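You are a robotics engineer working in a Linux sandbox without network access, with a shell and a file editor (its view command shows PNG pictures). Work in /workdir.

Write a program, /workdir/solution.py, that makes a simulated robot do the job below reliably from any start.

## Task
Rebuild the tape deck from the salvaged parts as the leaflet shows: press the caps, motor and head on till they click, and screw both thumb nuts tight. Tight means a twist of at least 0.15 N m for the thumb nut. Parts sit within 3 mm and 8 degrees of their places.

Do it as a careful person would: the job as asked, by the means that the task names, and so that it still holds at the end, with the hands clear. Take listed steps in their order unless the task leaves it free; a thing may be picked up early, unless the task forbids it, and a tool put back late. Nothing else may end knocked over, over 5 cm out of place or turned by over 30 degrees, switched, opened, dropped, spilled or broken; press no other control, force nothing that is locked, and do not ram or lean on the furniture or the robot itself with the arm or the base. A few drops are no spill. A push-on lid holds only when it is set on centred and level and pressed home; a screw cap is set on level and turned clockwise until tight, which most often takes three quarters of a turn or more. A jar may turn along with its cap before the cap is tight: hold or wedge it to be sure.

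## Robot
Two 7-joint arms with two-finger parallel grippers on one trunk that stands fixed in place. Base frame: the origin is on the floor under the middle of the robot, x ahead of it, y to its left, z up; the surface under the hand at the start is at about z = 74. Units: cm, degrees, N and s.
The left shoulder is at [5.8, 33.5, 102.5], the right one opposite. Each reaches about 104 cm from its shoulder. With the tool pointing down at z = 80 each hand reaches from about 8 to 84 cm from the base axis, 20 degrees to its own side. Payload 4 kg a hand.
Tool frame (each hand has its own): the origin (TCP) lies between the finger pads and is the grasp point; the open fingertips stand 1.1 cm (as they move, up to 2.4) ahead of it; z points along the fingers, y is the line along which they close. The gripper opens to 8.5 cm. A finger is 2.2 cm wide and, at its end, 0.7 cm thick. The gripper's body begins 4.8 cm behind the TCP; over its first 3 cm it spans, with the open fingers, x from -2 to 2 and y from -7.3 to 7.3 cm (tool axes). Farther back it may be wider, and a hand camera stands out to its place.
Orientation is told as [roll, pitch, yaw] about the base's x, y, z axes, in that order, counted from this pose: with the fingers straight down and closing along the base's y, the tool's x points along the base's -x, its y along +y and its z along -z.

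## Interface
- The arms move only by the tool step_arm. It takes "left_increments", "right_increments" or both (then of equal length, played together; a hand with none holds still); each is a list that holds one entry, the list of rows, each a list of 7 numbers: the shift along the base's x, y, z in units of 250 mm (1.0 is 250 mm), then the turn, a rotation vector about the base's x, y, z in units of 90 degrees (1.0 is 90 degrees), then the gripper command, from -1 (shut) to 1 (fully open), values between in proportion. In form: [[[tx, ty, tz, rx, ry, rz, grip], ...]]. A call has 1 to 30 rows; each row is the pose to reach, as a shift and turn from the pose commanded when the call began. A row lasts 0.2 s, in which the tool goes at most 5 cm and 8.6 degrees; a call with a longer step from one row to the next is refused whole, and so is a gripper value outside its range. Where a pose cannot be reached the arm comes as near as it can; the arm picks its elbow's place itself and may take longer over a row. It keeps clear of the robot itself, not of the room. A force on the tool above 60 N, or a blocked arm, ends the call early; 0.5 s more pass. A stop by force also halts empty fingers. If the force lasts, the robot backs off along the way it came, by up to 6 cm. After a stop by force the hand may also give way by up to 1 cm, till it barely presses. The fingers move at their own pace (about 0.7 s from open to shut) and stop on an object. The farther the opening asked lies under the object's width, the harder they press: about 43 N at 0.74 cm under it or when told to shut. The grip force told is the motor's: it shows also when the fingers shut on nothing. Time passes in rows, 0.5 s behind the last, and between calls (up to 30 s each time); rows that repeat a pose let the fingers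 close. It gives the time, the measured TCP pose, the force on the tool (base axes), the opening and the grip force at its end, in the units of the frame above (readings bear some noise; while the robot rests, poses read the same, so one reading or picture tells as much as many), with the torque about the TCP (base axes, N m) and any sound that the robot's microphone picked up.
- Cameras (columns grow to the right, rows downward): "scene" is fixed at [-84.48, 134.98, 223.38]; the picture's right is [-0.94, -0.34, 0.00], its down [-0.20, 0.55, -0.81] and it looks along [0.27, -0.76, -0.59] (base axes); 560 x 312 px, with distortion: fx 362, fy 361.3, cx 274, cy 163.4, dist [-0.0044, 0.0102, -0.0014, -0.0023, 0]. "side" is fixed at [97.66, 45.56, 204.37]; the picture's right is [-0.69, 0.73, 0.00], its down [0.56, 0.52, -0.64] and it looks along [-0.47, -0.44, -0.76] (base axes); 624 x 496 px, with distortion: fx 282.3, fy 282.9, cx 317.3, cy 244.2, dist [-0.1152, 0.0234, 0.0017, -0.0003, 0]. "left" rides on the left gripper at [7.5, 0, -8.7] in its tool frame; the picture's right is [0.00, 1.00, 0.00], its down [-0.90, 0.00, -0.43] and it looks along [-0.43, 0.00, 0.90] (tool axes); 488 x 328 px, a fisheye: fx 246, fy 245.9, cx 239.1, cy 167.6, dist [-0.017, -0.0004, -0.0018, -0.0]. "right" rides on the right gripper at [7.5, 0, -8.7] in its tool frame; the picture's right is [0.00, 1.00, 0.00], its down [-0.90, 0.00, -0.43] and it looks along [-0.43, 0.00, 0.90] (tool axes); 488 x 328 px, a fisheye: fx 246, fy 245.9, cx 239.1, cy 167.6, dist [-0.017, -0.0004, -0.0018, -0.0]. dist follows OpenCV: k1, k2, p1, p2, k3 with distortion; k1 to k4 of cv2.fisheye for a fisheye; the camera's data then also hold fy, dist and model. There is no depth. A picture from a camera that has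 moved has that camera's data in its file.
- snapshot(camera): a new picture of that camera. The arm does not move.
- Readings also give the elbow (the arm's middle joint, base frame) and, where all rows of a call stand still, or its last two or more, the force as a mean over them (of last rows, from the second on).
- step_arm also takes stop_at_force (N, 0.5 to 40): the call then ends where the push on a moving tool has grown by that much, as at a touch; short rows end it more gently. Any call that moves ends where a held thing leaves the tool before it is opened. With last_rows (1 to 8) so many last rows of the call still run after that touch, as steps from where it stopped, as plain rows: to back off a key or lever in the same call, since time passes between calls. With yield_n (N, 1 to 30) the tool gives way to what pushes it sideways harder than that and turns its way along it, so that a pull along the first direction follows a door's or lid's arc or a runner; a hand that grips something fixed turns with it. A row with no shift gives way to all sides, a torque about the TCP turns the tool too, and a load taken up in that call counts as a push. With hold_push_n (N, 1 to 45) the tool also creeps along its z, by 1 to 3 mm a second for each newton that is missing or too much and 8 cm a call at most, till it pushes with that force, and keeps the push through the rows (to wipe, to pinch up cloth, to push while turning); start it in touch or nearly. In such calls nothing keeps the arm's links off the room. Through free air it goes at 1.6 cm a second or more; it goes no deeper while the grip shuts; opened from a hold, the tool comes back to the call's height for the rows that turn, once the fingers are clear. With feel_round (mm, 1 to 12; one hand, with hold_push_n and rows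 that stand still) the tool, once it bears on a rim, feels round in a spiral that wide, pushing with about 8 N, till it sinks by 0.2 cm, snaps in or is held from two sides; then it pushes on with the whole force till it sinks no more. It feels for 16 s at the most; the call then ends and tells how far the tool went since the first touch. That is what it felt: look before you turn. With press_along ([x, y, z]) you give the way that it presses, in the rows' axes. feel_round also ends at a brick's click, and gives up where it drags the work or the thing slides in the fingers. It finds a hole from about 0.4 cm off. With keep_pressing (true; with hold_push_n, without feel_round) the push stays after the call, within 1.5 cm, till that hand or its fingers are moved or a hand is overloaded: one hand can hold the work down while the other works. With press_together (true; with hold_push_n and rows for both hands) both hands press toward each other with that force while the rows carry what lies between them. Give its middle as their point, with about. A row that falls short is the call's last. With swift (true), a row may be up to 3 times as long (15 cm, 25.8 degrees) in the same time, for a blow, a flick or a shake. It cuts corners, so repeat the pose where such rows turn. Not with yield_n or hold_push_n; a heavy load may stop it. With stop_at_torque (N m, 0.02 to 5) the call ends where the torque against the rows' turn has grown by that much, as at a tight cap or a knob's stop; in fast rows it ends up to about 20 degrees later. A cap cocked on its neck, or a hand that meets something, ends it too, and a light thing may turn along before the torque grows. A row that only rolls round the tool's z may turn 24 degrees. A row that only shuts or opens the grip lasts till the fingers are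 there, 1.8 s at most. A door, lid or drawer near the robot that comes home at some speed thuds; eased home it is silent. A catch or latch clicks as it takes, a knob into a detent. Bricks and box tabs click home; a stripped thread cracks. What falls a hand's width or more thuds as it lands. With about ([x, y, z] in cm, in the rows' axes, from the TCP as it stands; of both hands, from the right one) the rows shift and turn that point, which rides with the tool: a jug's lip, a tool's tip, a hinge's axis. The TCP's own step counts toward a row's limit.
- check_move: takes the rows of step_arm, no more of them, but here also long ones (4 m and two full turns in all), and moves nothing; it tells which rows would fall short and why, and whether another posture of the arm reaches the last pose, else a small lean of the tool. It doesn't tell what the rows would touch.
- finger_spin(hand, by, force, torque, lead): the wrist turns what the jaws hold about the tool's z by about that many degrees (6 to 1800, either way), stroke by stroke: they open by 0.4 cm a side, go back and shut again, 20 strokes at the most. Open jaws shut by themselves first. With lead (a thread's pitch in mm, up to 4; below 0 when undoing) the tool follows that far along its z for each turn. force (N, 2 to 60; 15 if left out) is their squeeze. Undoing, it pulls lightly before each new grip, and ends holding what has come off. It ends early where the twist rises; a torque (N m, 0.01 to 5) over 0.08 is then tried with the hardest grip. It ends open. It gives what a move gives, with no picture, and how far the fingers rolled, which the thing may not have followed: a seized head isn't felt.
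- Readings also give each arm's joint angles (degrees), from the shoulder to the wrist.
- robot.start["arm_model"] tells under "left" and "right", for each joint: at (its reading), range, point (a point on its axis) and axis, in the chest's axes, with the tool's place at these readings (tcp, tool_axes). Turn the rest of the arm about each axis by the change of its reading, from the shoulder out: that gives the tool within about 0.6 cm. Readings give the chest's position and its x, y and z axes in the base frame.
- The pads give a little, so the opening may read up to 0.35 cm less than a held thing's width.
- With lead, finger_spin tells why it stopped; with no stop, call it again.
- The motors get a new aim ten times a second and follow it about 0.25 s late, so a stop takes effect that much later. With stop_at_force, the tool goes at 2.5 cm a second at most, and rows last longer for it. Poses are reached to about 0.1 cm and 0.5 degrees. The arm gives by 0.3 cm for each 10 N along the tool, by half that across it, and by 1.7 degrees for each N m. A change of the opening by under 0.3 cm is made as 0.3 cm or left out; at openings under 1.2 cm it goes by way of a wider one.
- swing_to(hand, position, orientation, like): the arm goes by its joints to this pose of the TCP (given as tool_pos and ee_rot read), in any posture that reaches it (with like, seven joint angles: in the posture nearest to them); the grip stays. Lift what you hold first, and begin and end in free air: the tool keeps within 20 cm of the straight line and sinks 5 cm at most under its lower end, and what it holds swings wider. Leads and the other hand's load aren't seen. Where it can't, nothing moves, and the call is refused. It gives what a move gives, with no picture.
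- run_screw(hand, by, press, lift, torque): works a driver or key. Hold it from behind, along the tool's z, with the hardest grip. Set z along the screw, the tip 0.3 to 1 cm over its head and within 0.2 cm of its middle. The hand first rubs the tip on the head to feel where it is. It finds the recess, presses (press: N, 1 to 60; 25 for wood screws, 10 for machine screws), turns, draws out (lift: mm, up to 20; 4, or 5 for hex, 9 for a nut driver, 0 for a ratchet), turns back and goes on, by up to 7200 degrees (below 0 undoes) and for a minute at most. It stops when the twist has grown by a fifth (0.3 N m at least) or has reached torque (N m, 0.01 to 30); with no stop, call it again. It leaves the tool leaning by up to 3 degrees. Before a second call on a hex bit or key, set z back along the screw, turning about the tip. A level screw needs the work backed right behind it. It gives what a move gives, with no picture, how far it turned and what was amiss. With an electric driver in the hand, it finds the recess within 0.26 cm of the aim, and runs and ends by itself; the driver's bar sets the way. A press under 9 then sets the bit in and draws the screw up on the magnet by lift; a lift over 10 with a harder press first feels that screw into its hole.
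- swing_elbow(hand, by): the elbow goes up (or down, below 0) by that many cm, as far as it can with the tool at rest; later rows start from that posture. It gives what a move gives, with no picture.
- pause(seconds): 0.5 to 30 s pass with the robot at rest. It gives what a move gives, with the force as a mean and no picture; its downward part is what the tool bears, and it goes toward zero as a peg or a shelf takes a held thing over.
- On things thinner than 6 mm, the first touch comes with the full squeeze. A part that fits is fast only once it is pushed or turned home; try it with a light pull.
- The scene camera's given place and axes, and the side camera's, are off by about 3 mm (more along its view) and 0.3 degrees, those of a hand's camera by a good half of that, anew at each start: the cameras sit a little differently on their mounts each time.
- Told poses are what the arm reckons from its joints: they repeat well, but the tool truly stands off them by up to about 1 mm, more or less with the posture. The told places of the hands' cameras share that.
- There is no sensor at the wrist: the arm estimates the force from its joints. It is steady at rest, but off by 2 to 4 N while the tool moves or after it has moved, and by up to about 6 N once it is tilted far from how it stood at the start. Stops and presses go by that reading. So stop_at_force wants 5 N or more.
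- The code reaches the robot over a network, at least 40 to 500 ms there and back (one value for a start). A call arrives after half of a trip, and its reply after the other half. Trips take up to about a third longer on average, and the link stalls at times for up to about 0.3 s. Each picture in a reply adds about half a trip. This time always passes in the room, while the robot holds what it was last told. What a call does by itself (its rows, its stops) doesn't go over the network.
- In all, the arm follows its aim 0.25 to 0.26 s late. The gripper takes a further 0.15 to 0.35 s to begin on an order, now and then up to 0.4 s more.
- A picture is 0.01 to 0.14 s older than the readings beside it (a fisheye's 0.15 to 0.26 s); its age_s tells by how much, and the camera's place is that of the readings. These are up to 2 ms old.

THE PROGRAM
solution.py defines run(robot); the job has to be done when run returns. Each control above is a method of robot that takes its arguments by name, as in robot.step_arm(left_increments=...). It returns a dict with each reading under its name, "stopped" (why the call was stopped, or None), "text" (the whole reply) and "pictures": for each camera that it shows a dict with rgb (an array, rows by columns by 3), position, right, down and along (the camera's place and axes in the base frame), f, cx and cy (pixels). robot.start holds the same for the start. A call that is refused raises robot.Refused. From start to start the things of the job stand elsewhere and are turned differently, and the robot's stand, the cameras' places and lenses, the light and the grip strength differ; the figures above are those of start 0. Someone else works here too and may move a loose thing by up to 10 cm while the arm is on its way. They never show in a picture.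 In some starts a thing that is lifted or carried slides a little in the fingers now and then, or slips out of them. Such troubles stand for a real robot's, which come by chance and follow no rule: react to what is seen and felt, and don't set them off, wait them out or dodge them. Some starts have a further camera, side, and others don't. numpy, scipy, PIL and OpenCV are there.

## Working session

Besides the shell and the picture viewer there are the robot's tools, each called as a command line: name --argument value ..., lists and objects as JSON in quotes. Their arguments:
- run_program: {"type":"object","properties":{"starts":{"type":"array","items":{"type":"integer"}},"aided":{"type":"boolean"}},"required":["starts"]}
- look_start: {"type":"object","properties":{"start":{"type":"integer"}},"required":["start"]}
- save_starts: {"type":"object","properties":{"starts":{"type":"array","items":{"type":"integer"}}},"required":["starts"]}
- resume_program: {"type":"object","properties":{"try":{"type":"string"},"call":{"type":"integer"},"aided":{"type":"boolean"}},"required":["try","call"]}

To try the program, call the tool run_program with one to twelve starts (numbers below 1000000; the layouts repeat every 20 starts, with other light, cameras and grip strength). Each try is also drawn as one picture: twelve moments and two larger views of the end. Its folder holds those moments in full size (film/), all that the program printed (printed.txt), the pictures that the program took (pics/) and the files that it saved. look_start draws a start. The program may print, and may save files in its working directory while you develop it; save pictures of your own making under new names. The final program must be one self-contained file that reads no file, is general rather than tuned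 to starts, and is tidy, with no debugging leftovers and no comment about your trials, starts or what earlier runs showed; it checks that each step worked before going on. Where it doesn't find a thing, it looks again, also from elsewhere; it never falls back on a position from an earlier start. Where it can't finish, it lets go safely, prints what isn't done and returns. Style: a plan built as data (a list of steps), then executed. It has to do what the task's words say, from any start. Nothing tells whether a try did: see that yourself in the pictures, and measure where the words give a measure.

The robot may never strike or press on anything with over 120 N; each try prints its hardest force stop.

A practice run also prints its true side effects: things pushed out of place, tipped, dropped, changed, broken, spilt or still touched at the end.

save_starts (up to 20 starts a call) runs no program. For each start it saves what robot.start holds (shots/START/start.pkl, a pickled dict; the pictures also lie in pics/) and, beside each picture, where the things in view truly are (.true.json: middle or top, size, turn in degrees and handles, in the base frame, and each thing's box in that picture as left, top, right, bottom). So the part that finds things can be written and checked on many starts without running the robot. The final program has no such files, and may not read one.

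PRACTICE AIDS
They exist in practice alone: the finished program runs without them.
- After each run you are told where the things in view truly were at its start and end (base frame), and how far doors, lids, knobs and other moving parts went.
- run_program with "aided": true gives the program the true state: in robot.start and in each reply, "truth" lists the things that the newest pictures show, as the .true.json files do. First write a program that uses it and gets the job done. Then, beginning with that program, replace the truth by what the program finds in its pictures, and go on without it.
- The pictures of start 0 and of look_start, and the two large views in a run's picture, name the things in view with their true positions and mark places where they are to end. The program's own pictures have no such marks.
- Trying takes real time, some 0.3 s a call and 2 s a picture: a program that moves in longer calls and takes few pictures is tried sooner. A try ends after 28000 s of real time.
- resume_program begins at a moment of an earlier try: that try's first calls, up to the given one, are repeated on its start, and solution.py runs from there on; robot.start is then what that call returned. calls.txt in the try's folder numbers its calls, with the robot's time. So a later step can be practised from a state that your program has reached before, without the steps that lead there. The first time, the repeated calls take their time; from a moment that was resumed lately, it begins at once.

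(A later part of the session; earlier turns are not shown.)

run_program --starts '[29,34,25,32,24,22]' --aided true

```text
start 29: the program ran to its end; ended at 954 s after 413 calls; force stops 0; side effects: none; picture: runs/019_start29/film.png
truly, at the start (base frame, cm): reel table middle [45.2, 37.9, 75.1], turned 65.0 degrees; idler gear middle [32.2, -7.9, 75.0], turned -32.0 degrees; guide roller middle [49.1, -21.9, 75.2], turned -119.0 degrees; reel table middle [33.3, 7.1, 75.1], turned -90.0 degrees; idler gear middle [44.0, 19.1, 75.0], turned 91.0 degrees; guide roller middle [58.6, -34.9, 75.2], turned 161.0 degrees; cam gear middle [37.5, 21.0, 75.0], turned -125.0 degrees; capstan flywheel middle [42.8, -38.8, 75.1], turned 101.0 degrees; pinch roller middle [58.6, -28.8, 75.0], turned 8.0 degrees; lower drum middle [38.1, -24.3, 74.9], turned -108.0 degrees; upper drum middle [66.5, -10.1, 74.8], turned -90.0 degrees; cross brace middle [62.5, 29.0, 75.8], turned -90.0 degrees; loading motor middle [36.1, -0.4, 75.2], turned -108.0 degrees; audio head middle [53.9, -18.9, 74.8], turned 120.0 degrees; drum cap middle [73.0, -33.7, 74.7], turned 136.0 degrees; reel cap middle [43.8, 24.2, 74.6], turned 41.0 degrees
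truly, at the end (base frame, cm): reel table middle [48.0, -6.2, 77.7], turned 66.0 degrees; idler gear middle [51.2, 22.6, 75.0], turned -48.0 degrees; guide roller middle [49.1, -21.9, 75.2], turned -119.0 degrees; reel table middle [48.1, 6.2, 77.7], turned -90.0 degrees; idler gear middle [48.0, 1.8, 77.6], turned 92.0 degrees; guide roller middle [58.6, -34.9, 75.2], turned 161.0 degrees; cam gear middle [37.5, 21.0, 75.0], turned -125.0 degrees; capstan flywheel middle [42.8, -38.8, 75.1], turned 101.0 degrees; pinch roller middle [58.6, -28.8, 75.0], turned 8.0 degrees; lower drum middle [38.1, -24.3, 74.9], turned -108.0 degrees; upper drum middle [66.5, -10.1, 74.8], turned -90.0 degrees; cross brace middle [62.5, 29.0, 75.8], turned -90.0 degrees; loading motor middle [36.1, -0.4, 75.2], turned -108.0 degrees; audio head middle [53.9, -18.9, 74.8], turned 120.0 degrees; drum cap middle [73.0, -33.7, 74.7], turned 136.0 degrees; reel cap middle [43.7, -50.6, 74.8], turned -121.0 degrees
[114] idler gear: TEST DROP
[155] SKIP idler gear no hand can take it
[215] reel cap: TEST DROP
[303] reel cap: the fingers did not close on it
[312] reel cap: the fingers did not close on it
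[326] reel cap: the fingers did not close on it
[335] reel cap: the fingers did not close on it
[408] reel cap: it is not where it was
[409] SKIP reel cap too many setbacks
[409] Stopped at the reel cap: too many setbacks
[413] Not done: reel cap, motor, cam gear, flywheel, audio head, pinch roller, guide roller, guide roller, lower drum, upper drum, drum cap, cross brace, thumb nut, thumb nut
[413] pics 60 cpu 216 real 772

start 34: the program ran to its end; ended at 410 s after 168 calls; force stops 0; side effects: none; picture: runs/019_start34/film.png
truly, at the start (base frame, cm): reel table middle [40.0, 4.7, 75.1], turned 133.0 degrees; idler gear middle [70.1, 6.6, 75.0], turned -17.0 degrees; guide roller middle [39.2, 11.7, 75.2], turned 90.0 degrees; reel table middle [50.1, 33.1, 75.1], turned -15.0 degrees; idler gear middle [49.9, 43.4, 75.0], turned -99.0 degrees; guide roller middle [44.4, -11.2, 75.2], turned 172.0 degrees; cam gear middle [43.3, 24.6, 75.0], turned -88.0 degrees; capstan flywheel middle [47.4, -36.0, 75.1], turned 69.0 degrees; pinch roller middle [47.6, -28.6, 75.0], turned 92.0 degrees; lower drum middle [66.7, -35.6, 74.9], turned -20.0 degrees; upper drum middle [47.0, -19.7, 74.8], turned -26.0 degrees; cross brace middle [67.5, 34.0, 75.8], turned -90.0 degrees; loading motor middle [58.5, 36.8, 75.2], turned 172.0 degrees; audio head middle [35.5, -11.3, 74.8], turned -174.0 degrees; drum cap middle [54.4, -43.0, 74.7], turned 62.0 degrees; reel cap middle [72.6, 23.8, 74.6], turned 137.0 degrees
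truly, at the end (base frame, cm): reel table middle [53.0, 11.2, 77.7], turned 136.0 degrees; idler gear middle [53.0, 6.8, 77.6], turned -19.0 degrees; guide roller middle [39.2, 11.7, 75.2], turned 90.0 degrees; reel table middle [40.5, 8.4, 75.5], turned -145.0 degrees; idler gear middle [77.5, 5.9, 75.0], turned -96.0 degrees; guide roller middle [44.4, -11.2, 75.2], turned 172.0 degrees; cam gear middle [43.3, 24.6, 75.0], turned -88.0 degrees; capstan flywheel middle [47.4, -36.0, 75.1], turned 69.0 degrees; pinch roller middle [47.6, -28.6, 75.0], turned 92.0 degrees; lower drum middle [66.7, -35.6, 74.9], turned -20.0 degrees; upper drum middle [47.0, -19.7, 74.8], turned -26.0 degrees; cross brace middle [67.5, 34.0, 75.8], turned -90.0 degrees; loading motor middle [58.5, 36.8, 75.2], turned 172.0 degrees; audio head middle [35.5, -11.3, 74.8], turned -174.0 degrees; drum cap middle [54.4, -43.0, 74.7], turned 62.0 degrees; reel cap middle [72.6, 23.8, 74.6], turned 137.0 degrees
[111] idler gear: TEST DROP
[118] SKIP idler gear no hand can take it
[133] reel table: TEST DROP
[165] SKIP reel table no hand can take it
[166] Stopped at the reel table: no hand can take it
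[168] Not done: reel table, reel cap, reel cap, motor, cam gear, flywheel, audio head, pinch roller, guide roller, guide roller, lower drum, upper drum, drum cap, cross brace, thumb nut, thumb nut
[168] pics 34 cpu 76 real 357

start 25: the program ran to its end; ended at 1754 s after 819 calls; force stops 0; side effects: none; picture: runs/019_start25/film.png
truly, at the start (base frame, cm): reel table middle [38.7, 28.2, 75.1], turned 128.0 degrees; idler gear middle [63.9, 33.6, 75.0], turned -131.0 degrees; guide roller middle [33.1, 15.7, 75.2], turned -125.0 degrees; reel table middle [45.1, 46.5, 75.1], turned 14.0 degrees; idler gear middle [52.3, 35.1, 75.0], turned -2.0 degrees; guide roller middle [28.5, -5.5, 75.2], turned -82.0 degrees; cam gear middle [48.9, 27.2, 75.0], turned 75.0 degrees; capstan flywheel middle [57.1, -15.9, 75.1], turned -33.0 degrees; pinch roller middle [32.4, -40.5, 75.0], turned 25.0 degrees; lower drum middle [30.9, 1.8, 74.9], turned 173.0 degrees; upper drum middle [38.8, -34.3, 74.8], turned -85.0 degrees; cross brace middle [57.5, 34.0, 75.8], turned -90.0 degrees; loading motor middle [62.7, 19.9, 75.2], turned -6.0 degrees; audio head middle [45.2, -30.2, 74.8], turned -41.0 degrees; drum cap middle [61.9, 0.6, 74.7], turned 28.0 degrees; reel cap middle [30.1, 11.5, 74.6], turned -26.0 degrees
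truly, at the end (base frame, cm): 
[164] reel table: TEST DROP
[206] reel cap: TEST DROP
[329] motor: it is not where it was
[389] cam gear: TEST DROP
[397] SKIP cam gear no hand can take it
[413] flywheel: TEST DROP
[648] guide roller: the fingers met something on their way in
[656] guide roller: the fingers did not close on it
[672] guide roller: TEST DROP
[744] lower drum: TEST DROP
[790] upper drum: TEST DROP
[817] SKIP upper drum no hand can take it
[817] Stopped at the upper drum: no hand can take it
[819] Not done: upper drum, drum cap, cross brace, thumb nut, thumb nut
[819] pics 119 cpu 213 real 1127

start 32: the program ran to its end; ended at 291 s after 97 calls; force stops 0; side effects: td idler on the floor; picture: runs/019_start32/film.png
truly, at the start (base frame, cm): reel table middle [45.1, 28.5, 75.1], turned -22.0 degrees; idler gear middle [44.8, 4.8, 75.0], turned 180.0 degrees; guide roller middle [47.4, 12.2, 75.2], turned 31.0 degrees; reel table middle [53.5, 30.6, 75.1], turned -82.0 degrees; idler gear middle [52.9, 43.4, 75.0], turned 74.0 degrees; guide roller middle [53.9, -16.3, 75.2], turned 17.0 degrees; cam gear middle [44.5, 19.9, 75.0], turned 83.0 degrees; capstan flywheel middle [77.0, -37.2, 75.1], turned -48.0 degrees; pinch roller middle [44.3, -34.9, 75.0], turned -27.0 degrees; lower drum middle [55.5, -22.5, 74.9], turned -13.0 degrees; upper drum middle [64.6, -17.4, 74.8], turned 106.0 degrees; cross brace middle [72.5, 34.0, 75.8], turned -90.0 degrees; loading motor middle [76.6, 2.1, 75.2], turned -76.0 degrees; audio head middle [43.2, -8.6, 74.8], turned 20.0 degrees; drum cap middle [54.9, -39.7, 74.7], turned 10.0 degrees; reel cap middle [65.9, 27.9, 74.6], turned -152.0 degrees
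truly, at the end (base frame, cm): reel table middle [45.1, 28.5, 75.1], turned -22.0 degrees; idler gear middle [-66.7, 13.4, 1.2], turned -86.0 degrees; reel table middle [53.5, 30.6, 75.1], turned -82.0 degrees; idler gear middle [52.9, 43.4, 75.0], turned 74.0 degrees; guide roller middle [53.9, -16.3, 75.2], turned 17.0 degrees; cam gear middle [44.3, 20.0, 75.0], turned 82.0 degrees; capstan flywheel middle [77.0, -37.2, 75.1], turned -48.0 degrees; pinch roller middle [44.3, -34.9, 75.0], turned -27.0 degrees; lower drum middle [55.5, -22.5, 74.9], turned -13.0 degrees; upper drum middle [64.6, -17.4, 74.8], turned 106.0 degrees; cross brace middle [72.5, 34.0, 75.8], turned -90.0 degrees; loading motor middle [76.6, 2.1, 75.2], turned -76.0 degrees; audio head middle [43.2, -8.6, 74.8], turned 20.0 degrees; drum cap middle [54.9, -39.7, 74.7], turned 10.0 degrees; reel cap middle [65.9, 27.9, 74.6], turned -152.0 degrees; thumb nut middle [49.1, -4.4, 74.7], turned -115.0 degrees
[87] idler gear: TEST DROP
[92] idler gear: it lies awkwardly
[93] SKIP idler gear no hand can take it
[93] SKIP idler gear no hand can take it
[93] Stopped at the idler gear: no hand can take it
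[97] Not done: idler gear, reel table, reel table, reel cap, reel cap, motor, cam gear, flywheel, audio head, pinch roller, guide roller, guide roller, lower drum, upper drum, drum cap, cross brace, thumb nut, thumb nut
[97] pics 22 cpu 71 real 279

start 24: the program ran to its end; ended at 343 s after 109 calls; force stops 0; side effects: none; picture: runs/019_start24/film.png
truly, at the start (base frame, cm): reel table middle [48.9, 16.4, 75.1], turned -176.0 degrees; idler gear middle [65.5, 21.9, 75.0], turned -62.0 degrees; guide roller middle [48.9, 0.6, 75.2], turned -175.0 degrees; reel table middle [47.1, 27.4, 75.1], turned -51.0 degrees; idler gear middle [77.8, 1.1, 75.0], turned 119.0 degrees; guide roller middle [63.0, -25.3, 75.2], turned -116.0 degrees; cam gear middle [47.5, 41.1, 75.0], turned -43.0 degrees; capstan flywheel middle [55.2, -33.3, 75.1], turned -177.0 degrees; pinch roller middle [55.5, -18.3, 75.0], turned -1.0 degrees; lower drum middle [44.7, -17.7, 74.9], turned 6.0 degrees; upper drum middle [70.4, -41.8, 74.8], turned 178.0 degrees; cross brace middle [72.5, 29.0, 75.8], turned -90.0 degrees; loading motor middle [56.3, 25.8, 75.2], turned 141.0 degrees; audio head middle [51.8, -25.3, 74.8], turned -101.0 degrees; drum cap middle [69.9, -32.3, 74.7], turned -47.0 degrees; reel cap middle [40.7, 21.8, 74.6], turned -13.0 degrees
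truly, at the end (base frame, cm): reel table middle [48.9, 16.4, 75.1], turned -176.0 degrees; idler gear middle [69.5, -22.4, 75.2], turned 67.0 degrees; guide roller middle [48.9, 0.6, 75.2], turned -175.0 degrees; reel table middle [47.1, 27.4, 75.1], turned -51.0 degrees; idler gear middle [77.8, 1.1, 75.0], turned 119.0 degrees; guide roller middle [63.0, -25.3, 75.2], turned -116.0 degrees; cam gear middle [47.5, 41.1, 75.0], turned -43.0 degrees; capstan flywheel middle [55.2, -33.3, 75.1], turned -177.0 degrees; pinch roller middle [55.5, -18.3, 75.0], turned -1.0 degrees; lower drum middle [44.7, -17.7, 74.9], turned 6.0 degrees; upper drum middle [70.4, -41.8, 74.8], turned 178.0 degrees; cross brace middle [72.5, 29.0, 75.8], turned -90.0 degrees; loading motor middle [56.3, 25.8, 75.2], turned 141.0 degrees; audio head middle [51.8, -25.3, 74.8], turned -101.0 degrees; drum cap middle [69.9, -32.3, 74.7], turned -47.0 degrees; thumb nut middle [51.6, -47.8, 74.7], turned 54.0 degrees
[90] idler gear: TEST DROP
[95] idler gear: it lies awkwardly
[104] idler gear: it lies awkwardly
[105] SKIP idler gear no hand can take it
[105] SKIP idler gear no hand can take it
[105] Stopped at the idler gear: no hand can take it
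[109] Not done: idler gear, reel table, reel table, reel cap, reel cap, motor, cam gear, flywheel, audio head, pinch roller, guide roller, guide roller, lower drum, upper drum, drum cap, cross brace, thumb nut, thumb nut
[109] pics 24 cpu 132 real 390

start 22: the program ran to its end; ended at 282 s after 99 calls; force stops 0; side effects: none; picture: runs/019_start22/film.png
truly, at the start (base frame, cm): reel table middle [34.8, -3.9, 75.1], turned 174.0 degrees; idler gear middle [48.7, 12.9, 75.0], turned -82.0 degrees; guide roller middle [49.6, -28.6, 75.2], turned -122.0 degrees; reel table middle [41.0, 30.6, 75.1], turned -140.0 degrees; idler gear middle [43.4, 17.6, 75.0], turned -86.0 degrees; guide roller middle [54.9, -53.0, 75.2], turned -169.0 degrees; cam gear middle [56.2, 22.7, 75.0], turned -18.0 degrees; capstan flywheel middle [38.9, -30.3, 75.1], turned 152.0 degrees; pinch roller middle [63.0, -50.9, 75.0], turned -149.0 degrees; lower drum middle [50.9, -38.1, 74.9], turned 9.0 degrees; upper drum middle [64.5, -37.6, 74.8], turned -139.0 degrees; cross brace middle [62.5, 19.0, 75.8], turned -90.0 degrees; loading motor middle [81.3, 15.0, 75.2], turned 80.0 degrees; audio head middle [38.5, -54.5, 74.8], turned 170.0 degrees; drum cap middle [66.2, -15.9, 74.7], turned 150.0 degrees; reel cap middle [50.6, 7.0, 74.6], turned -47.0 degrees
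truly, at the end (base frame, cm): reel table middle [34.8, -3.9, 75.1], turned 174.0 degrees; idler gear middle [57.2, 1.5, 77.6], turned -73.0 degrees; guide roller middle [49.6, -28.6, 75.2], turned -122.0 degrees; reel table middle [41.0, 30.6, 75.1], turned -140.0 degrees; idler gear middle [43.4, 17.6, 75.0], turned -86.0 degrees; guide roller middle [54.9, -53.0, 75.2], turned -169.0 degrees; cam gear middle [56.2, 22.7, 75.0], turned -18.0 degrees; capstan flywheel middle [38.9, -30.3, 75.1], turned 152.0 degrees; pinch roller middle [63.0, -50.9, 75.0], turned -149.0 degrees; lower drum middle [50.9, -38.1, 74.9], turned 9.0 degrees; upper drum middle [64.5, -37.6, 74.8], turned -139.0 degrees; cross brace middle [62.5, 19.0, 75.8], turned -90.0 degrees; loading motor middle [81.3, 15.0, 75.2], turned 80.0 degrees; audio head middle [38.5, -54.5, 74.8], turned 170.0 degrees; drum cap middle [66.2, -15.9, 74.7], turned 150.0 degrees; reel cap middle [50.6, 7.0, 74.6], turned -47.0 degrees
[90] idler gear: TEST DROP
[94] idler gear: it lies awkwardly
[95] SKIP idler gear no hand can take it
[95] SKIP idler gear no hand can take it
[95] Stopped at the idler gear: no hand can take it
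[99] Not done: idler gear, reel table, reel table, reel cap, reel cap, motor, cam gear, flywheel, audio head, pinch roller, guide roller, guide roller, lower drum, upper drum, drum cap, cross brace, thumb nut, thumb nut
[99] pics 23 cpu 121 real 348
```

```bash
cd /workdir; for s in 29 34 32 24 22; do echo == $s; grep -v "in hand\|seated\|pressed\|push " runs/019_start$s/trace.txt | awk '/TEST DROP/{p=1} p' | cut -c1-200 | head -42; done
```

```text
== 29
114 !! idler gear: TEST DROP
119    look_at [47.15 -1.02 74.  ] 17 [47.13  2.32 91.01]
137    locate idler gear: [47.34 -0.82 77.51] lean 159 head -101 truth [([47.5, 0.0, 78.8], -34.0, 33), ([48.0, 1.8, 77.6], 92.0, 0)] 4s
137 plan idler gear at [47.34 -0.82 77.51] lean 159: left stage pick (-86, 0) held [0.09 0.02 1.34] open 4.8 put (-86, 0) [51.98 22.81 77.48] cruise 86.8 12.1s
141 plan idler gear at [47.45 -0.75 77.51] lean 159: left stage pick (-99, 0) held [ 0.09 -0.02  1.09] open 4.8 put (-99, 0) [51.9  22.82 77.23] cruise 86.5 12.6s
150 plan idler gear at [51.98 22.54 75.  ] lean 180: NONE 45.7s
155    look_at [51.98 22.54 75.  ] 8 [51.94 21.96 83.06]
155 plan idler gear at [51.2  23.18 75.  ] lean 180: NONE 42.5s
155 !! SKIP idler gear no hand can take it
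156 plan reel table at [33.14  7.15 75.11] lean 0: left final pick (-90, 0) held [0.   0.   3.45] open 3.7 put (-90, 0) [47.92  6.25 80.05] cruise 85.3 0.3s
161 plan reel table at [33.23  7.12 75.11] lean 0: left final pick (-90, 0) held [0.   0.   3.45] open 3.7 put (-90, 0) [47.92  6.25 80.05] cruise 85.3 0.3s
177 plan reel table at [44.99 37.91 75.11] lean 0: left final pick (-90, 0) held [0.   0.   3.45] open 3.7 put (-90, 0) [47.92 -6.15 80.05] cruise 88.8 0.2s
182 plan reel table at [45.05 37.96 75.11] lean 0: left final pick (-90, 0) held [0.   0.   3.45] open 3.7 put (-90, 0) [47.92 -6.15 80.05] cruise 88.8 0.2s
201 plan reel cap at [43.68 24.26 74.65] lean 0: left final pick (-90, 0) held [0.   0.   2.67] open 3.1 put (-90, 0) [47.92  6.25 81.52] cruise 86.0 0.3s
206 plan reel cap at [43.67 24.26 74.65] lean 0: left final pick (-90, 0) held [0.   0.   2.67] open 3.1 put (-90, 0) [47.92  6.25 81.52] cruise 86.0 0.4s
215 !! reel cap: TEST DROP
215 plan reel cap at [55.55 31.5  74.65] lean 0: left final pick (-90, 0) held [0.   0.   2.67] open 3.1 put (-90, 0) [47.92  6.25 81.52] cruise 86.0 0.2s
220 plan reel cap at [55.52 31.54 74.65] lean 0: left final pick (-90, 0) held [0.   0.   2.67] open 3.1 put (-90, 0) [47.92  6.25 81.52] cruise 86.0 0.2s
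251    look_at [45.3  -7.77 74.  ] 17 [ 43.65 -10.72  91.02]
251 plan reel cap at [40.56 -3.07 74.8 ] lean 90: right stage pick (-180, 0) held [-0.65  0.    1.92] open 3.1 put (-180, 0) [ 54.42 -47.45  76.68] cruise 81.7 5.8s
255 plan reel cap at [40.64 -3.14 74.8 ] lean 90: right stage pick (-177, 0) held [-0.3   0.    1.92] open 3.1 put (-177, 0) [ 54.07 -47.47  76.68] cruise 80.2 6.3s
264 plan reel cap at [ 54.46 -47.42  74.8 ] lean 90: right stage pick (-178, -25) held [-0.24 -0.    2.44] open 3.1 put (-118, 65) [ 58.44 -51.82  76.22] cruise 78.9 1.2s
269 plan reel cap at [ 54.36 -47.29  74.8 ] lean 90: right stage pick (-180, -25) held [-0.24  0.    2.44] open 3.1 put (-100, 65) [ 54.06 -49.53  76.22] cruise 78.9 1.2s
278 plan reel cap at [ 54.36 -47.46  74.65] lean 0: right final pick (-100, 0) held [0.   0.   2.67] open 3.1 put (-105, 0) [47.92 -6.15 81.52] cruise 86.0 0.2s
285 plan reel cap at [ 54.05 -48.99  74.8 ] lean 90: right stage pick (-102, -25) held [-0.24 -0.    2.44] open 3.1 put (-102, 65) [ 53.97 -49.51  76.22] cruise 78.9 1.2s
294 plan reel cap at [ 54.4  -47.45  74.65] lean 0: right final pick (-102, 0) held [0.   0.   2.67] open 3.1 put (-105, 0) [47.92 -6.15 81.52] cruise 86.0 0.2s
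300 plan reel cap at [ 54.47 -47.61  74.65] lean 0: right final pick (-117, 0) held [-0.7   0.    3.17] open 3.1 put (-120, 0) [48.27 -5.55 82.02] cruise 86.5 0.5s
303 !! reel cap: the fingers did not close on it
304 plan reel cap at [ 54.47 -47.61  74.65] lean 0: right final pick (63, 0) held [0.7  0.   3.17] open 3.1 put (75, 0) [48.1  -5.48 82.02] cruise 88.5 0.6s
309 plan reel cap at [ 54.34 -47.57  74.65] lean 0: right final pick (78, 0) held [0.7  0.   2.67] open 3.1 put (75, 0) [48.1  -5.48 81.52] cruise 86.0 5.4s
312 !! reel cap: the fingers did not close on it
313 plan reel cap at [ 54.34 -47.57  74.65] lean 0: right final pick (78, 0) held [0.7  0.   2.67] open 3.1 put (75, 0) [48.1  -5.48 81.52] cruise 86.0 5.3s
318 plan reel cap at [ 54.45 -47.57  74.65] lean 0: right stage pick (63, 45) held [-1.16  0.    2.88] open 3.1 put (63, 45) [ 57.47 -41.37  76.87] cruise 80.4 4.9s
323 plan reel cap at [ 54.59 -47.79  74.65] lean 0: right stage pick (48, 45) held [-1.16  0.    2.88] open 3.1 put (78, 45) [ 57.17 -41.26  76.87] cruise 80.4 5.2s
326 !! reel cap: the fingers did not close on it
327 plan reel cap at [ 54.59 -47.79  74.65] lean 0: right stage pick (48, 45) held [-1.16  0.    2.88] open 3.1 put (78, 45) [ 57.17 -41.26  76.87] cruise 80.4 5.5s
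332 plan reel cap at [ 54.42 -48.09  74.65] lean 0: right stage pick (48, 45) held [-0.81 -0.    2.88] open 3.1 put (78, 45) [ 57.23 -41.02  76.69] cruise 80.1 10.1s
335 !! reel cap: the fingers did not close on it
336 plan reel cap at [ 54.42 -48.09  74.65] lean 0: right stage pick (-132, -15) held [-0.53  0.    3.04] open 3.1 put (-132, -15) [ 57.79 -41.48  76.82] cruise 80.3 10.2s
341 plan reel cap at [ 53.64 -48.84  74.8 ] lean 90: right stage pick (-177, 0) held [-0.7   0.65  1.87] open 2.8 put (-177, 0) [ 65.12 -44.91  76.63] cruise 80.2 2.4s
346 plan reel cap at [ 53.1  -49.16  74.8 ] lean 90: right stage pick (-180, -25) held [-0.24  0.    2.44] open 3.1 put (-100, 65) [ 51.56 -49.53  76.22] cruise 78.9 1.2s
356 plan reel cap at [ 51.92 -47.43  74.65] lean 0: right final pick (-100, 0) held [0.   0.   2.67] open 3.1 put (-105, 0) [47.92 -6.15 81.52] cruise 88.0 0.3s
== 34
111 !! idler gear: TEST DROP
115    look_at [62.07  9.17 73.98] 17 [62.08 12.43 90.97]
115 plan idler gear at [76.43  5.76 74.98] lean 180: NONE 24.5s
118    look_at [76.43  5.76 74.98] 8 [72.49  5.8  81.92]
118 plan idler gear at [77.26  5.78 74.98] lean 180: NONE 22.9s
118 !! SKIP idler gear no hand can take it
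119 plan reel table at [49.96 33.05 75.09] lean 0: left final pick (-180, 0) held [0.   0.   3.45] open 3.7 put (150, 0) [52.94 11.14 80.03] cruise 88.8 0.2s
124 plan reel table at [49.96 32.99 75.09] lean 0: left final pick (-180, 0) held [0.   0.   3.45] open 3.7 put (150, 0) [52.94 11.14 80.03] cruise 88.8 0.2s
133 !! reel table: TEST DROP
133 plan reel table at [39.86  4.59 75.09] lean 0: left final pick (150, 0) held [0.   0.   3.45] open 3.7 put (150, 0) [52.94 11.14 80.03] cruise 85.3 0.3s
137 plan reel table at [37.99  3.91 75.09] lean 0: left final pick (105, 0) held [0.   0.   3.45] open 3.7 put (105, 0) [52.94 11.14 80.03] cruise 85.3 0.9s
141 plan reel table at [37.99  3.94 75.09] lean 0: left final pick (105, 0) held [0.   0.   3.45] open 3.7 put (105, 0) [52.94 11.14 80.03] cruise 85.3 0.9s
160 plan reel table at [40.5   8.23 75.52] lean 128: NONE 4.8s
165    look_at [40.5   8.23 75.52] 8 [40.45  8.85 83.54]
165 plan reel table at [40.37  8.31 75.52] lean 128: NONE 4.6s
165 !! SKIP reel table no hand can take it
166 !! Stopped at the reel table: no hand can take it
168 !! Not done: reel table, reel cap, reel cap, motor, cam gear, flywheel, audio head, pinch roller, guide roller, guide roller, lower drum, upper drum, drum cap, cross brace, thumb nut, thumb nut
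168 !! pics 34 cpu 76 real 357
== 32
87 !! idler gear: TEST DROP
87 plan idler gear at [52.93 43.24 74.95] lean 0: left final pick (90, 0) held [0.   0.   3.17] open 3.1 put (90, 0) [58.04  6.7  79.71] cruise 87.4 0.3s
92 plan idler gear at [52.95 42.66 74.94] lean 180: NONE 18.4s
92 !! idler gear: it lies awkwardly
93 plan idler gear at [52.95 42.66 74.94] lean 180: NONE 19.8s
93 !! SKIP idler gear no hand can take it
93 plan idler gear at [52.95 42.66 74.94] lean 180: NONE 19.8s
93 !! SKIP idler gear no hand can take it
93 !! Stopped at the idler gear: no hand can take it
97 !! Not done: idler gear, reel table, reel table, reel cap, reel cap, motor, cam gear, flywheel, audio head, pinch roller, guide roller, guide roller, lower drum, upper drum, drum cap, cross brace, 
97 !! pics 22 cpu 71 real 279
== 24
90 !! idler gear: TEST DROP
90 plan idler gear at [77.75  1.18 75.02] lean 0: left stage pick (150, 15) held [-0.32  0.    3.37] open 3.1 put (120, 15) [64.19 23.   77.37] cruise 80.9 2.8s
95 plan idler gear at [77.87  0.99 75.01] lean 180: NONE 25.3s
95 !! idler gear: it lies awkwardly
96 plan idler gear at [77.87  0.99 75.01] lean 180: NONE 27.3s
96 plan idler gear at [ 69.76 -22.6   75.2 ] lean 120: right stage pick (60, -25) held [-1.95  0.    2.07] open 3.1 put (80, 68) [ 59.76 -40.87  77.33] cruise 80.3 1.6s
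104 plan idler gear at [ 69.5  -22.44  75.2 ] lean 120: NONE 2.2s
104 !! idler gear: it lies awkwardly
105 plan idler gear at [77.87  0.99 75.01] lean 180: NONE 27.3s
105 plan idler gear at [ 69.5  -22.44  75.2 ] lean 120: NONE 2.1s
105 !! SKIP idler gear no hand can take it
105 plan idler gear at [77.87  0.99 75.01] lean 180: NONE 27.0s
105 plan idler gear at [ 69.5  -22.44  75.2 ] lean 120: NONE 2.2s
105 !! SKIP idler gear no hand can take it
105 !! Stopped at the idler gear: no hand can take it
109 !! Not done: idler gear, reel table, reel table, reel cap, reel cap, motor, cam gear, flywheel, audio head, pinch roller, guide roller, guide roller, lower drum, upper drum, drum cap, cross brace,
109 !! pics 24 cpu 132 real 390
== 22
90 !! idler gear: TEST DROP
90 plan idler gear at [43.42 17.68 75.  ] lean 0: left final pick (90, 0) held [0.   0.   3.17] open 3.1 put (90, 0) [48.08 -8.19 79.76] cruise 87.5 1.4s
94 plan idler gear at [43.41 17.08 74.99] lean 180: NONE 33.6s
94 !! idler gear: it lies awkwardly
95 plan idler gear at [43.41 17.08 74.99] lean 180: NONE 35.2s
95 !! SKIP idler gear no hand can take it
95 plan idler gear at [43.41 17.08 74.99] lean 180: NONE 35.4s
95 !! SKIP idler gear no hand can take it
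95 !! Stopped at the idler gear: no hand can take it
99 !! Not done: idler gear, reel table, reel table, reel cap, reel cap, motor, cam gear, flywheel, audio head, pinch roller, guide roller, guide roller, lower drum, upper drum, drum cap, cross brace, 
99 !! pics 23 cpu 121 real 348
```

```bash
cd /workdir && grep -v "in hand\|seated\|pressed\|push " runs/019_start25/trace.txt | awk '/TEST DROP/{p=1} p' | cut -c1-190
```

```text
164 !! reel table: TEST DROP
168    look_at [41.64 -2.24 73.99] 17 [41.63  0.9  90.89]
168 plan reel table at [26.24 -9.03 75.09] lean 0: left final pick (90, 0) held [0.   0.   3.45] open 3.7 put (90, 0) [43.01 -1.14 80.03] cruise 85.3 0.8s
172 plan reel table at [26.65 -8.95 75.09] lean 0: left final pick (90, 0) held [0.   0.   3.45] open 3.7 put (90, 0) [43.01 -1.14 80.03] cruise 85.3 0.8s
185    # step_arm stopped in row 3 (left hand): it sank and bears again, or is held from two sides; the commanded pose is now the measured one ['the left tool went since the first touch: [0.
192 plan reel cap at [37.16 21.34 74.64] lean 0: left final pick (105, 0) held [0.   0.   2.67] open 3.1 put (105, 0) [43.02 11.26 81.5 ] cruise 86.0 1.9s
197 plan reel cap at [37.18 21.33 74.64] lean 0: left final pick (105, 0) held [0.   0.   2.67] open 3.1 put (105, 0) [43.02 11.26 81.5 ] cruise 86.0 1.9s
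206 !! reel cap: TEST DROP
206 plan reel cap at [30.13 11.61 74.64] lean 0: right final pick (-105, 0) held [0.   0.   2.67] open 3.1 put (-105, 0) [43.02 11.26 81.5 ] cruise 84.5 2.4s
214 plan reel cap at [30.09 11.54 74.64] lean 0: right final pick (-105, 0) held [0.   0.   2.67] open 3.1 put (-105, 0) [43.02 11.26 81.5 ] cruise 84.5 1.9s
244    look_at [53.39 -5.57 73.99] 17 [53.38 -8.87 90.98]
262    locate reel cap: [54.34 -6.26 77.1 ] lean 3 head -52 truth [([43.0, 11.2, 79.5], -27.0, 0), ([54.3, -6.3, 77.2], 137.0, 0)] 1s
262 plan reel cap at [54.34 -6.26 77.1 ] lean 3: right stage pick (128, 0) held [-0.03 -0.01  2.82] open 3.1 put (128, 3) [ 56.95 -27.36  76.81] cruise 82.8 9.1s
266 plan reel cap at [54.35 -6.21 77.1 ] lean 3: right stage pick (128, 0) held [-0.03 -0.01  2.82] open 3.1 put (128, 3) [ 56.95 -27.36  76.81] cruise 82.8 6.8s
275 plan reel cap at [ 57.04 -27.36  74.64] lean 0: right final pick (128, 0) held [0.   0.   2.67] open 3.1 put (135, 0) [43.01 -1.14 81.5 ] cruise 86.0 0.5s
280 plan reel cap at [ 57.14 -27.33  74.64] lean 0: right final pick (135, 0) held [0.   0.   2.67] open 3.1 put (135, 0) [43.01 -1.14 81.5 ] cruise 86.0 0.5s
306 plan motor at [62.82 20.05 75.24] lean 90: left stage pick (0, 0) held [1.77 0.   1.38] open 4.0 put (120, 0) [72.03 37.54 76.59] cruise 88.6 2.0s
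314 plan motor at [62.77 19.92 75.24] lean 90: left stage pick (-7, -15) held [1.71 0.   1.17] open 4.0 put (113, -15) [39.69 37.15 76.79] cruise 80.3 2.8s
323 plan motor at [39.57 37.52 75.24] lean 90: left stage pick (-67, -25) held [-1.61  0.    2.63] open 4.0 put (-67, 65) [45.18 33.49 76.56] cruise 78.9 0.4s
329 !! motor: it is not where it was
330 plan motor at [33.67 36.84 75.24] lean 90: left stage pick (100, -25) held [-1.61  0.    2.63] open 4.0 put (60, 65) [45.37 36.54 76.56] cruise 78.9 0.5s
335 plan motor at [33.53 36.81 75.24] lean 90: left stage pick (93, -25) held [-1.61 -0.    2.63] open 4.0 put (73, 65) [45.01 36.69 76.56] cruise 78.9 0.5s
344 plan motor at [44.54 35.12 75.79] lean 0: left final pick (73, 0) held [0.   0.   3.38] open 4.0 put (30, 0) [47.02 15.56 79.97] cruise 82.8 0.2s
350 plan motor at [44.53 35.24 75.79] lean 0: left final pick (75, 0) held [0.   0.   3.38] open 4.0 put (120, 0) [47.02 15.56 79.97] cruise 86.3 0.2s
375 plan cam gear at [48.97 27.28 75.04] lean 0: left final pick (120, 0) held [0.   0.   3.56] open 3.2 put (120, 0) [52.42 14.56 80.15] cruise 84.5 0.2s
380 plan cam gear at [48.95 27.27 75.04] lean 0: left final pick (120, 0) held [0.   0.   3.56] open 3.2 put (120, 0) [52.42 14.56 80.15] cruise 84.5 0.2s
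389 !! cam gear: TEST DROP
394    look_at [38.9  11.15 73.99] 17 [37.27 14.01 90.97]
394 plan cam gear at [28.51 11.06 75.03] lean 180: NONE 45.7s
397    look_at [28.51 11.06 75.03] 8 [28.18 11.58 83.02]
397 plan cam gear at [27.91 11.29 75.32] lean 133: NONE 2.4s
397 !! SKIP cam gear no hand can take it
398 plan flywheel at [ 57.08 -15.87  75.09] lean 0: right final pick (60, 0) held [0.   0.   2.38] open 6.3 put (60, 0) [52.61 -4.94 78.96] cruise 84.1 0.4s
404 plan flywheel at [ 57.06 -15.86  75.09] lean 0: right final pick (60, 0) held [0.   0.   2.38] open 6.3 put (60, 0) [52.61 -4.94 78.96] cruise 84.1 0.4s
413 !! flywheel: TEST DROP
420    look_at [46.5  10.52 73.99] 17 [49.35 12.13 90.98]
438    locate flywheel: [45.43  8.6  77.82] lean 150 head -160 truth [([45.5, 8.6, 77.9], -50.0, 150), ([45.5, 8.6, 77.9], -50.0, 150)] 5s
438 plan flywheel at [45.43  8.6  77.82] lean 150: left stage pick (170, 0) held [-0.09 -0.14  0.86] open 6.3 put (170, 0) [45.1  30.07 77.09] cruise 86.6 10.7s
442 plan flywheel at [45.41  8.6  77.82] lean 150: left stage pick (174, 0) held [ 0.26 -0.14  1.11] open 6.3 put (174, 0) [44.75 30.16 77.34] cruise 86.9 9.1s
451 plan flywheel at [44.47 30.1  75.08] lean 180: left stage pick (174, -25) held [-0.25  0.    0.58] open 6.3 put (54, 68) [45.43 31.31 76.83] cruise 78.6 1.4s
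456 plan flywheel at [44.53 30.17 75.29] lean 150: left stage pick (-155, -15) held [ 0.16 -0.    0.55] open 6.3 put (-95, -15) [42.06 33.11 76.81] cruise 78.8 2.5s
460 plan flywheel at [44.5  30.33 75.29] lean 150: left stage pick (-176, -15) held [0.16 0.   0.55] open 6.3 put (-116, -15) [42.25 33.05 76.81] cruise 78.8 0.8s
469 plan flywheel at [42.05 32.56 75.08] lean 180: left stage pick (-116, -25) held [-0.25 -0.    0.58] open 6.3 put (-56, 68) [42.89 36.28 76.84] cruise 78.6 0.9s
474 plan flywheel at [42.08 32.78 75.29] lean 150: left stage pick (85, -25) held [-0.49  0.    0.79] open 6.3 put (65, 68) [42.64 33.89 76.74] cruise 78.7 0.7s
479 plan flywheel at [42.05 32.74 75.29] lean 150: left stage pick (80, -25) held [-0.49  0.    0.79] open 6.3 put (60, 68) [42.75 33.83 76.74] cruise 78.7 0.5s
490 plan flywheel at [42.02 32.54 76.39] lean 90: left stage pick (60, 15) held [-0.58  0.    0.97] open 6.3 put (120, 15) [41.62 33.25 77.48] cruise 79.5 0.9s
496 plan flywheel at [42.75 34.71 75.09] lean 0: left final pick (60, 0) held [0.   0.   2.38] open 6.3 put (60, 0) [52.61 -4.94 78.96] cruise 85.6 0.3s
515 plan audio head at [ 45.13 -30.11  74.79] lean 90: right stage pick (140, -25) held [-1.52 -0.    3.12] open 3.1 put (80, 65) [ 49.89 -25.28  76.68] cruise 79.0 1.1s
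523 plan audio head at [ 45.32 -30.14  74.79] lean 90: right stage pick (139, -25) held [-1.52  0.    3.12] open 3.1 put (99, 65) [ 56.67 -25.28  76.68] cruise 79.0 1.0s
532 plan audio head at [ 57.1  -27.39  75.29] lean 0: right final pick (99, 0) held [0.   0.   3.42] open 3.1 put (90, 0) [53.21  0.26 80.  ] cruise 84.3 0.1s
538 plan audio head at [ 57.19 -27.28  75.29] lean 0: right final pick (98, 0) held [0.   0.   3.42] open 3.1 put (90, 0) [53.21  0.26 80.  ] cruise 84.3 0.1s
560 plan pinch roller at [ 32.3  -40.52  75.04] lean 0: right stage pick (150, -15) held [ 0.27 -0.    2.92] open 3.4 put (150, -15) [ 37.44 -42.69  76.89] cruise 78.9 0.9s
565 plan pinch roller at [ 32.35 -40.48  75.04] lean 0: right stage pick (150, -15) held [0.27 0.   2.92] open 3.4 put (150, -15) [ 37.44 -42.69  76.89] cruise 78.9 0.9s
575 plan pinch roller at [ 36.98 -42.46  75.04] lean 0: right final pick (150, 0) held [0.   0.   2.66] open 3.4 put (150, 0) [47.46 -4.74 79.25] cruise 83.7 0.3s
580 plan pinch roller at [ 37.02 -42.34  75.04] lean 0: right final pick (150, 0) held [0.   0.   2.66] open 3.4 put (150, 0) [47.46 -4.74 79.25] cruise 83.7 0.3s
601 plan guide roller at [33.11 15.77 75.19] lean 0: right final pick (150, 0) held [0.   0.   2.67] open 3.0 put (150, 0) [48.82 10.86 79.25] cruise 83.9 2.5s
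606 plan guide roller at [33.08 15.69 75.19] lean 0: right final pick (150, 0) held [0.   0.   2.67] open 3.0 put (150, 0) [48.82 10.86 79.25] cruise 83.9 2.5s
631    look_at [28.56 -5.39 73.99] 17 [25.7  -3.76 90.92]
634    look_at [28.56  3.61 73.99] 17 [25.73  5.27 91.  ]
637    look_at [ 28.56 -14.39  73.99] 17 [ 28.56 -11.07  91.  ]
640    look_at [19.56 -5.39 73.99] 17 [18.03 -2.52 91.05]
640 plan guide roller at [25.94 -6.14 75.19] lean 0: left final pick (105, 0) held [0.   0.   2.67] open 3.0 put (105, 0) [48.81  0.26 79.25] cruise 83.9 3.1s
646 plan guide roller at [26.06 -6.38 75.19] lean 0: left final pick (105, 0) held [0.   0.   2.67] open 3.0 put (105, 0) [48.81  0.26 79.25] cruise 83.9 1.7s
648 !! guide roller: the fingers met something on their way in
649 plan guide roller at [26.06 -6.38 75.19] lean 0: left final pick (150, 0) held [0.   0.   2.67] open 3.0 put (150, 0) [48.81  0.26 79.25] cruise 83.9 1.8s
653 plan guide roller at [26.   -6.48 75.19] lean 0: left final pick (150, 0) held [0.   0.   2.67] open 3.0 put (150, 0) [48.81  0.26 79.25] cruise 83.9 1.1s
656 !! guide roller: the fingers did not close on it
658 plan guide roller at [26.   -6.48 75.19] lean 0: left final pick (-165, 0) held [0.   0.   2.67] open 3.0 put (-165, 0) [48.81  0.26 79.25] cruise 83.9 1.3s
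663 plan guide roller at [25.22 -6.26 75.19] lean 0: left final pick (-165, 0) held [0.   0.   2.67] open 3.0 put (-165, 0) [48.81  0.26 79.25] cruise 83.9 0.9s
672 !! guide roller: TEST DROP
677    look_at [38.91 -4.76 73.99] 17 [35.57 -4.77 90.88]
677 plan guide roller at [31.86 -4.54 74.74] lean 90: left stage pick (-180, 0) held [1.2  0.   1.92] open 3.0 put (-180, 0) [ 34.52 -17.44  76.62] cruise 78.7 3.3s
681 plan guide roller at [31.88 -4.49 74.74] lean 90: left stage pick (-175, 0) held [1.2  0.   1.92] open 3.0 put (-175, 0) [ 34.52 -17.44  76.62] cruise 78.7 3.2s
691 plan guide roller at [ 34.53 -17.5   74.74] lean 90: left stage pick (5, -25) held [-1.09  0.    2.93] open 3.0 put (65, 65) [ 42.93 -22.95  76.22] cruise 78.9 0.8s
696 plan guide roller at [ 34.52 -17.36  74.74] lean 90: left stage pick (4, -25) held [-1.09 -0.    2.93] open 3.0 put (64, 65) [ 42.99 -22.98  76.22] cruise 78.9 0.8s
705 plan guide roller at [ 42.06 -24.98  75.19] lean 0: left final pick (64, 0) held [0.   0.   2.67] open 3.0 put (60, 0) [48.81  0.26 79.25] cruise 83.9 2.2s
711 plan guide roller at [ 41.92 -24.94  75.19] lean 0: left final pick (60, 0) held [0.   0.   2.67] open 3.0 put (60, 0) [48.81  0.26 79.25] cruise 83.9 1.8s
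730 plan lower drum at [30.83  1.86 74.89] lean 0: left final pick (60, 0) held [0.   0.   2.27] open 6.9 put (60, 0) [51.41  5.56 78.86] cruise 85.4 0.4s
735 plan lower drum at [30.83  1.87 74.89] lean 0: left final pick (60, 0) held [0.   0.   2.27] open 6.9 put (60, 0) [51.41  5.56 78.86] cruise 85.4 0.5s
744 !! lower drum: TEST DROP
748    look_at [38.11 -8.67 73.99] 17 [39.76 -5.78 90.97]
748 plan lower drum at [ 31.34 -10.78  74.89] lean 0: left final pick (60, 0) held [0.   0.   2.27] open 6.9 put (60, 0) [51.41  5.56 78.86] cruise 85.4 0.4s
752 plan lower drum at [ 31.33 -10.72  74.89] lean 0: left final pick (60, 0) held [0.   0.   2.27] open 6.9 put (60, 0) [51.41  5.56 78.86] cruise 85.4 0.4s
772 plan upper drum at [ 38.82 -34.09  74.79] lean 0: right stage pick (150, -15) held [0.21 0.   2.54] open 6.9 put (150, -15) [ 39.91 -32.67  76.51] cruise 78.5 1.8s
780 plan upper drum at [ 38.92 -34.29  74.79] lean 0: right final pick (150, 0) held [0.   0.   2.27] open 6.9 put (150, 0) [51.41  5.56 80.66] cruise 85.4 0.3s
790 !! upper drum: TEST DROP
796    look_at [52.57 11.96 73.99] 17 [55.45 13.63 90.97]
814    locate upper drum: [53.46 11.13 77.28] lean 40 head -172 truth [] 6s
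814 plan upper drum at [53.46 11.13 77.28] lean 40: NONE 9.4s
817    look_at [53.46 11.13 77.28] 8 [53.43 10.43 85.3 ]
817 plan upper drum at [53.5  11.05 77.28] lean 40: NONE 9.4s
817 !! SKIP upper drum no hand can take it
817 !! Stopped at the upper drum: no hand can take it
819 !! Not done: upper drum, drum cap, cross brace, thumb nut, thumb nut
819 !! pics 119 cpu 213 real 1127
```

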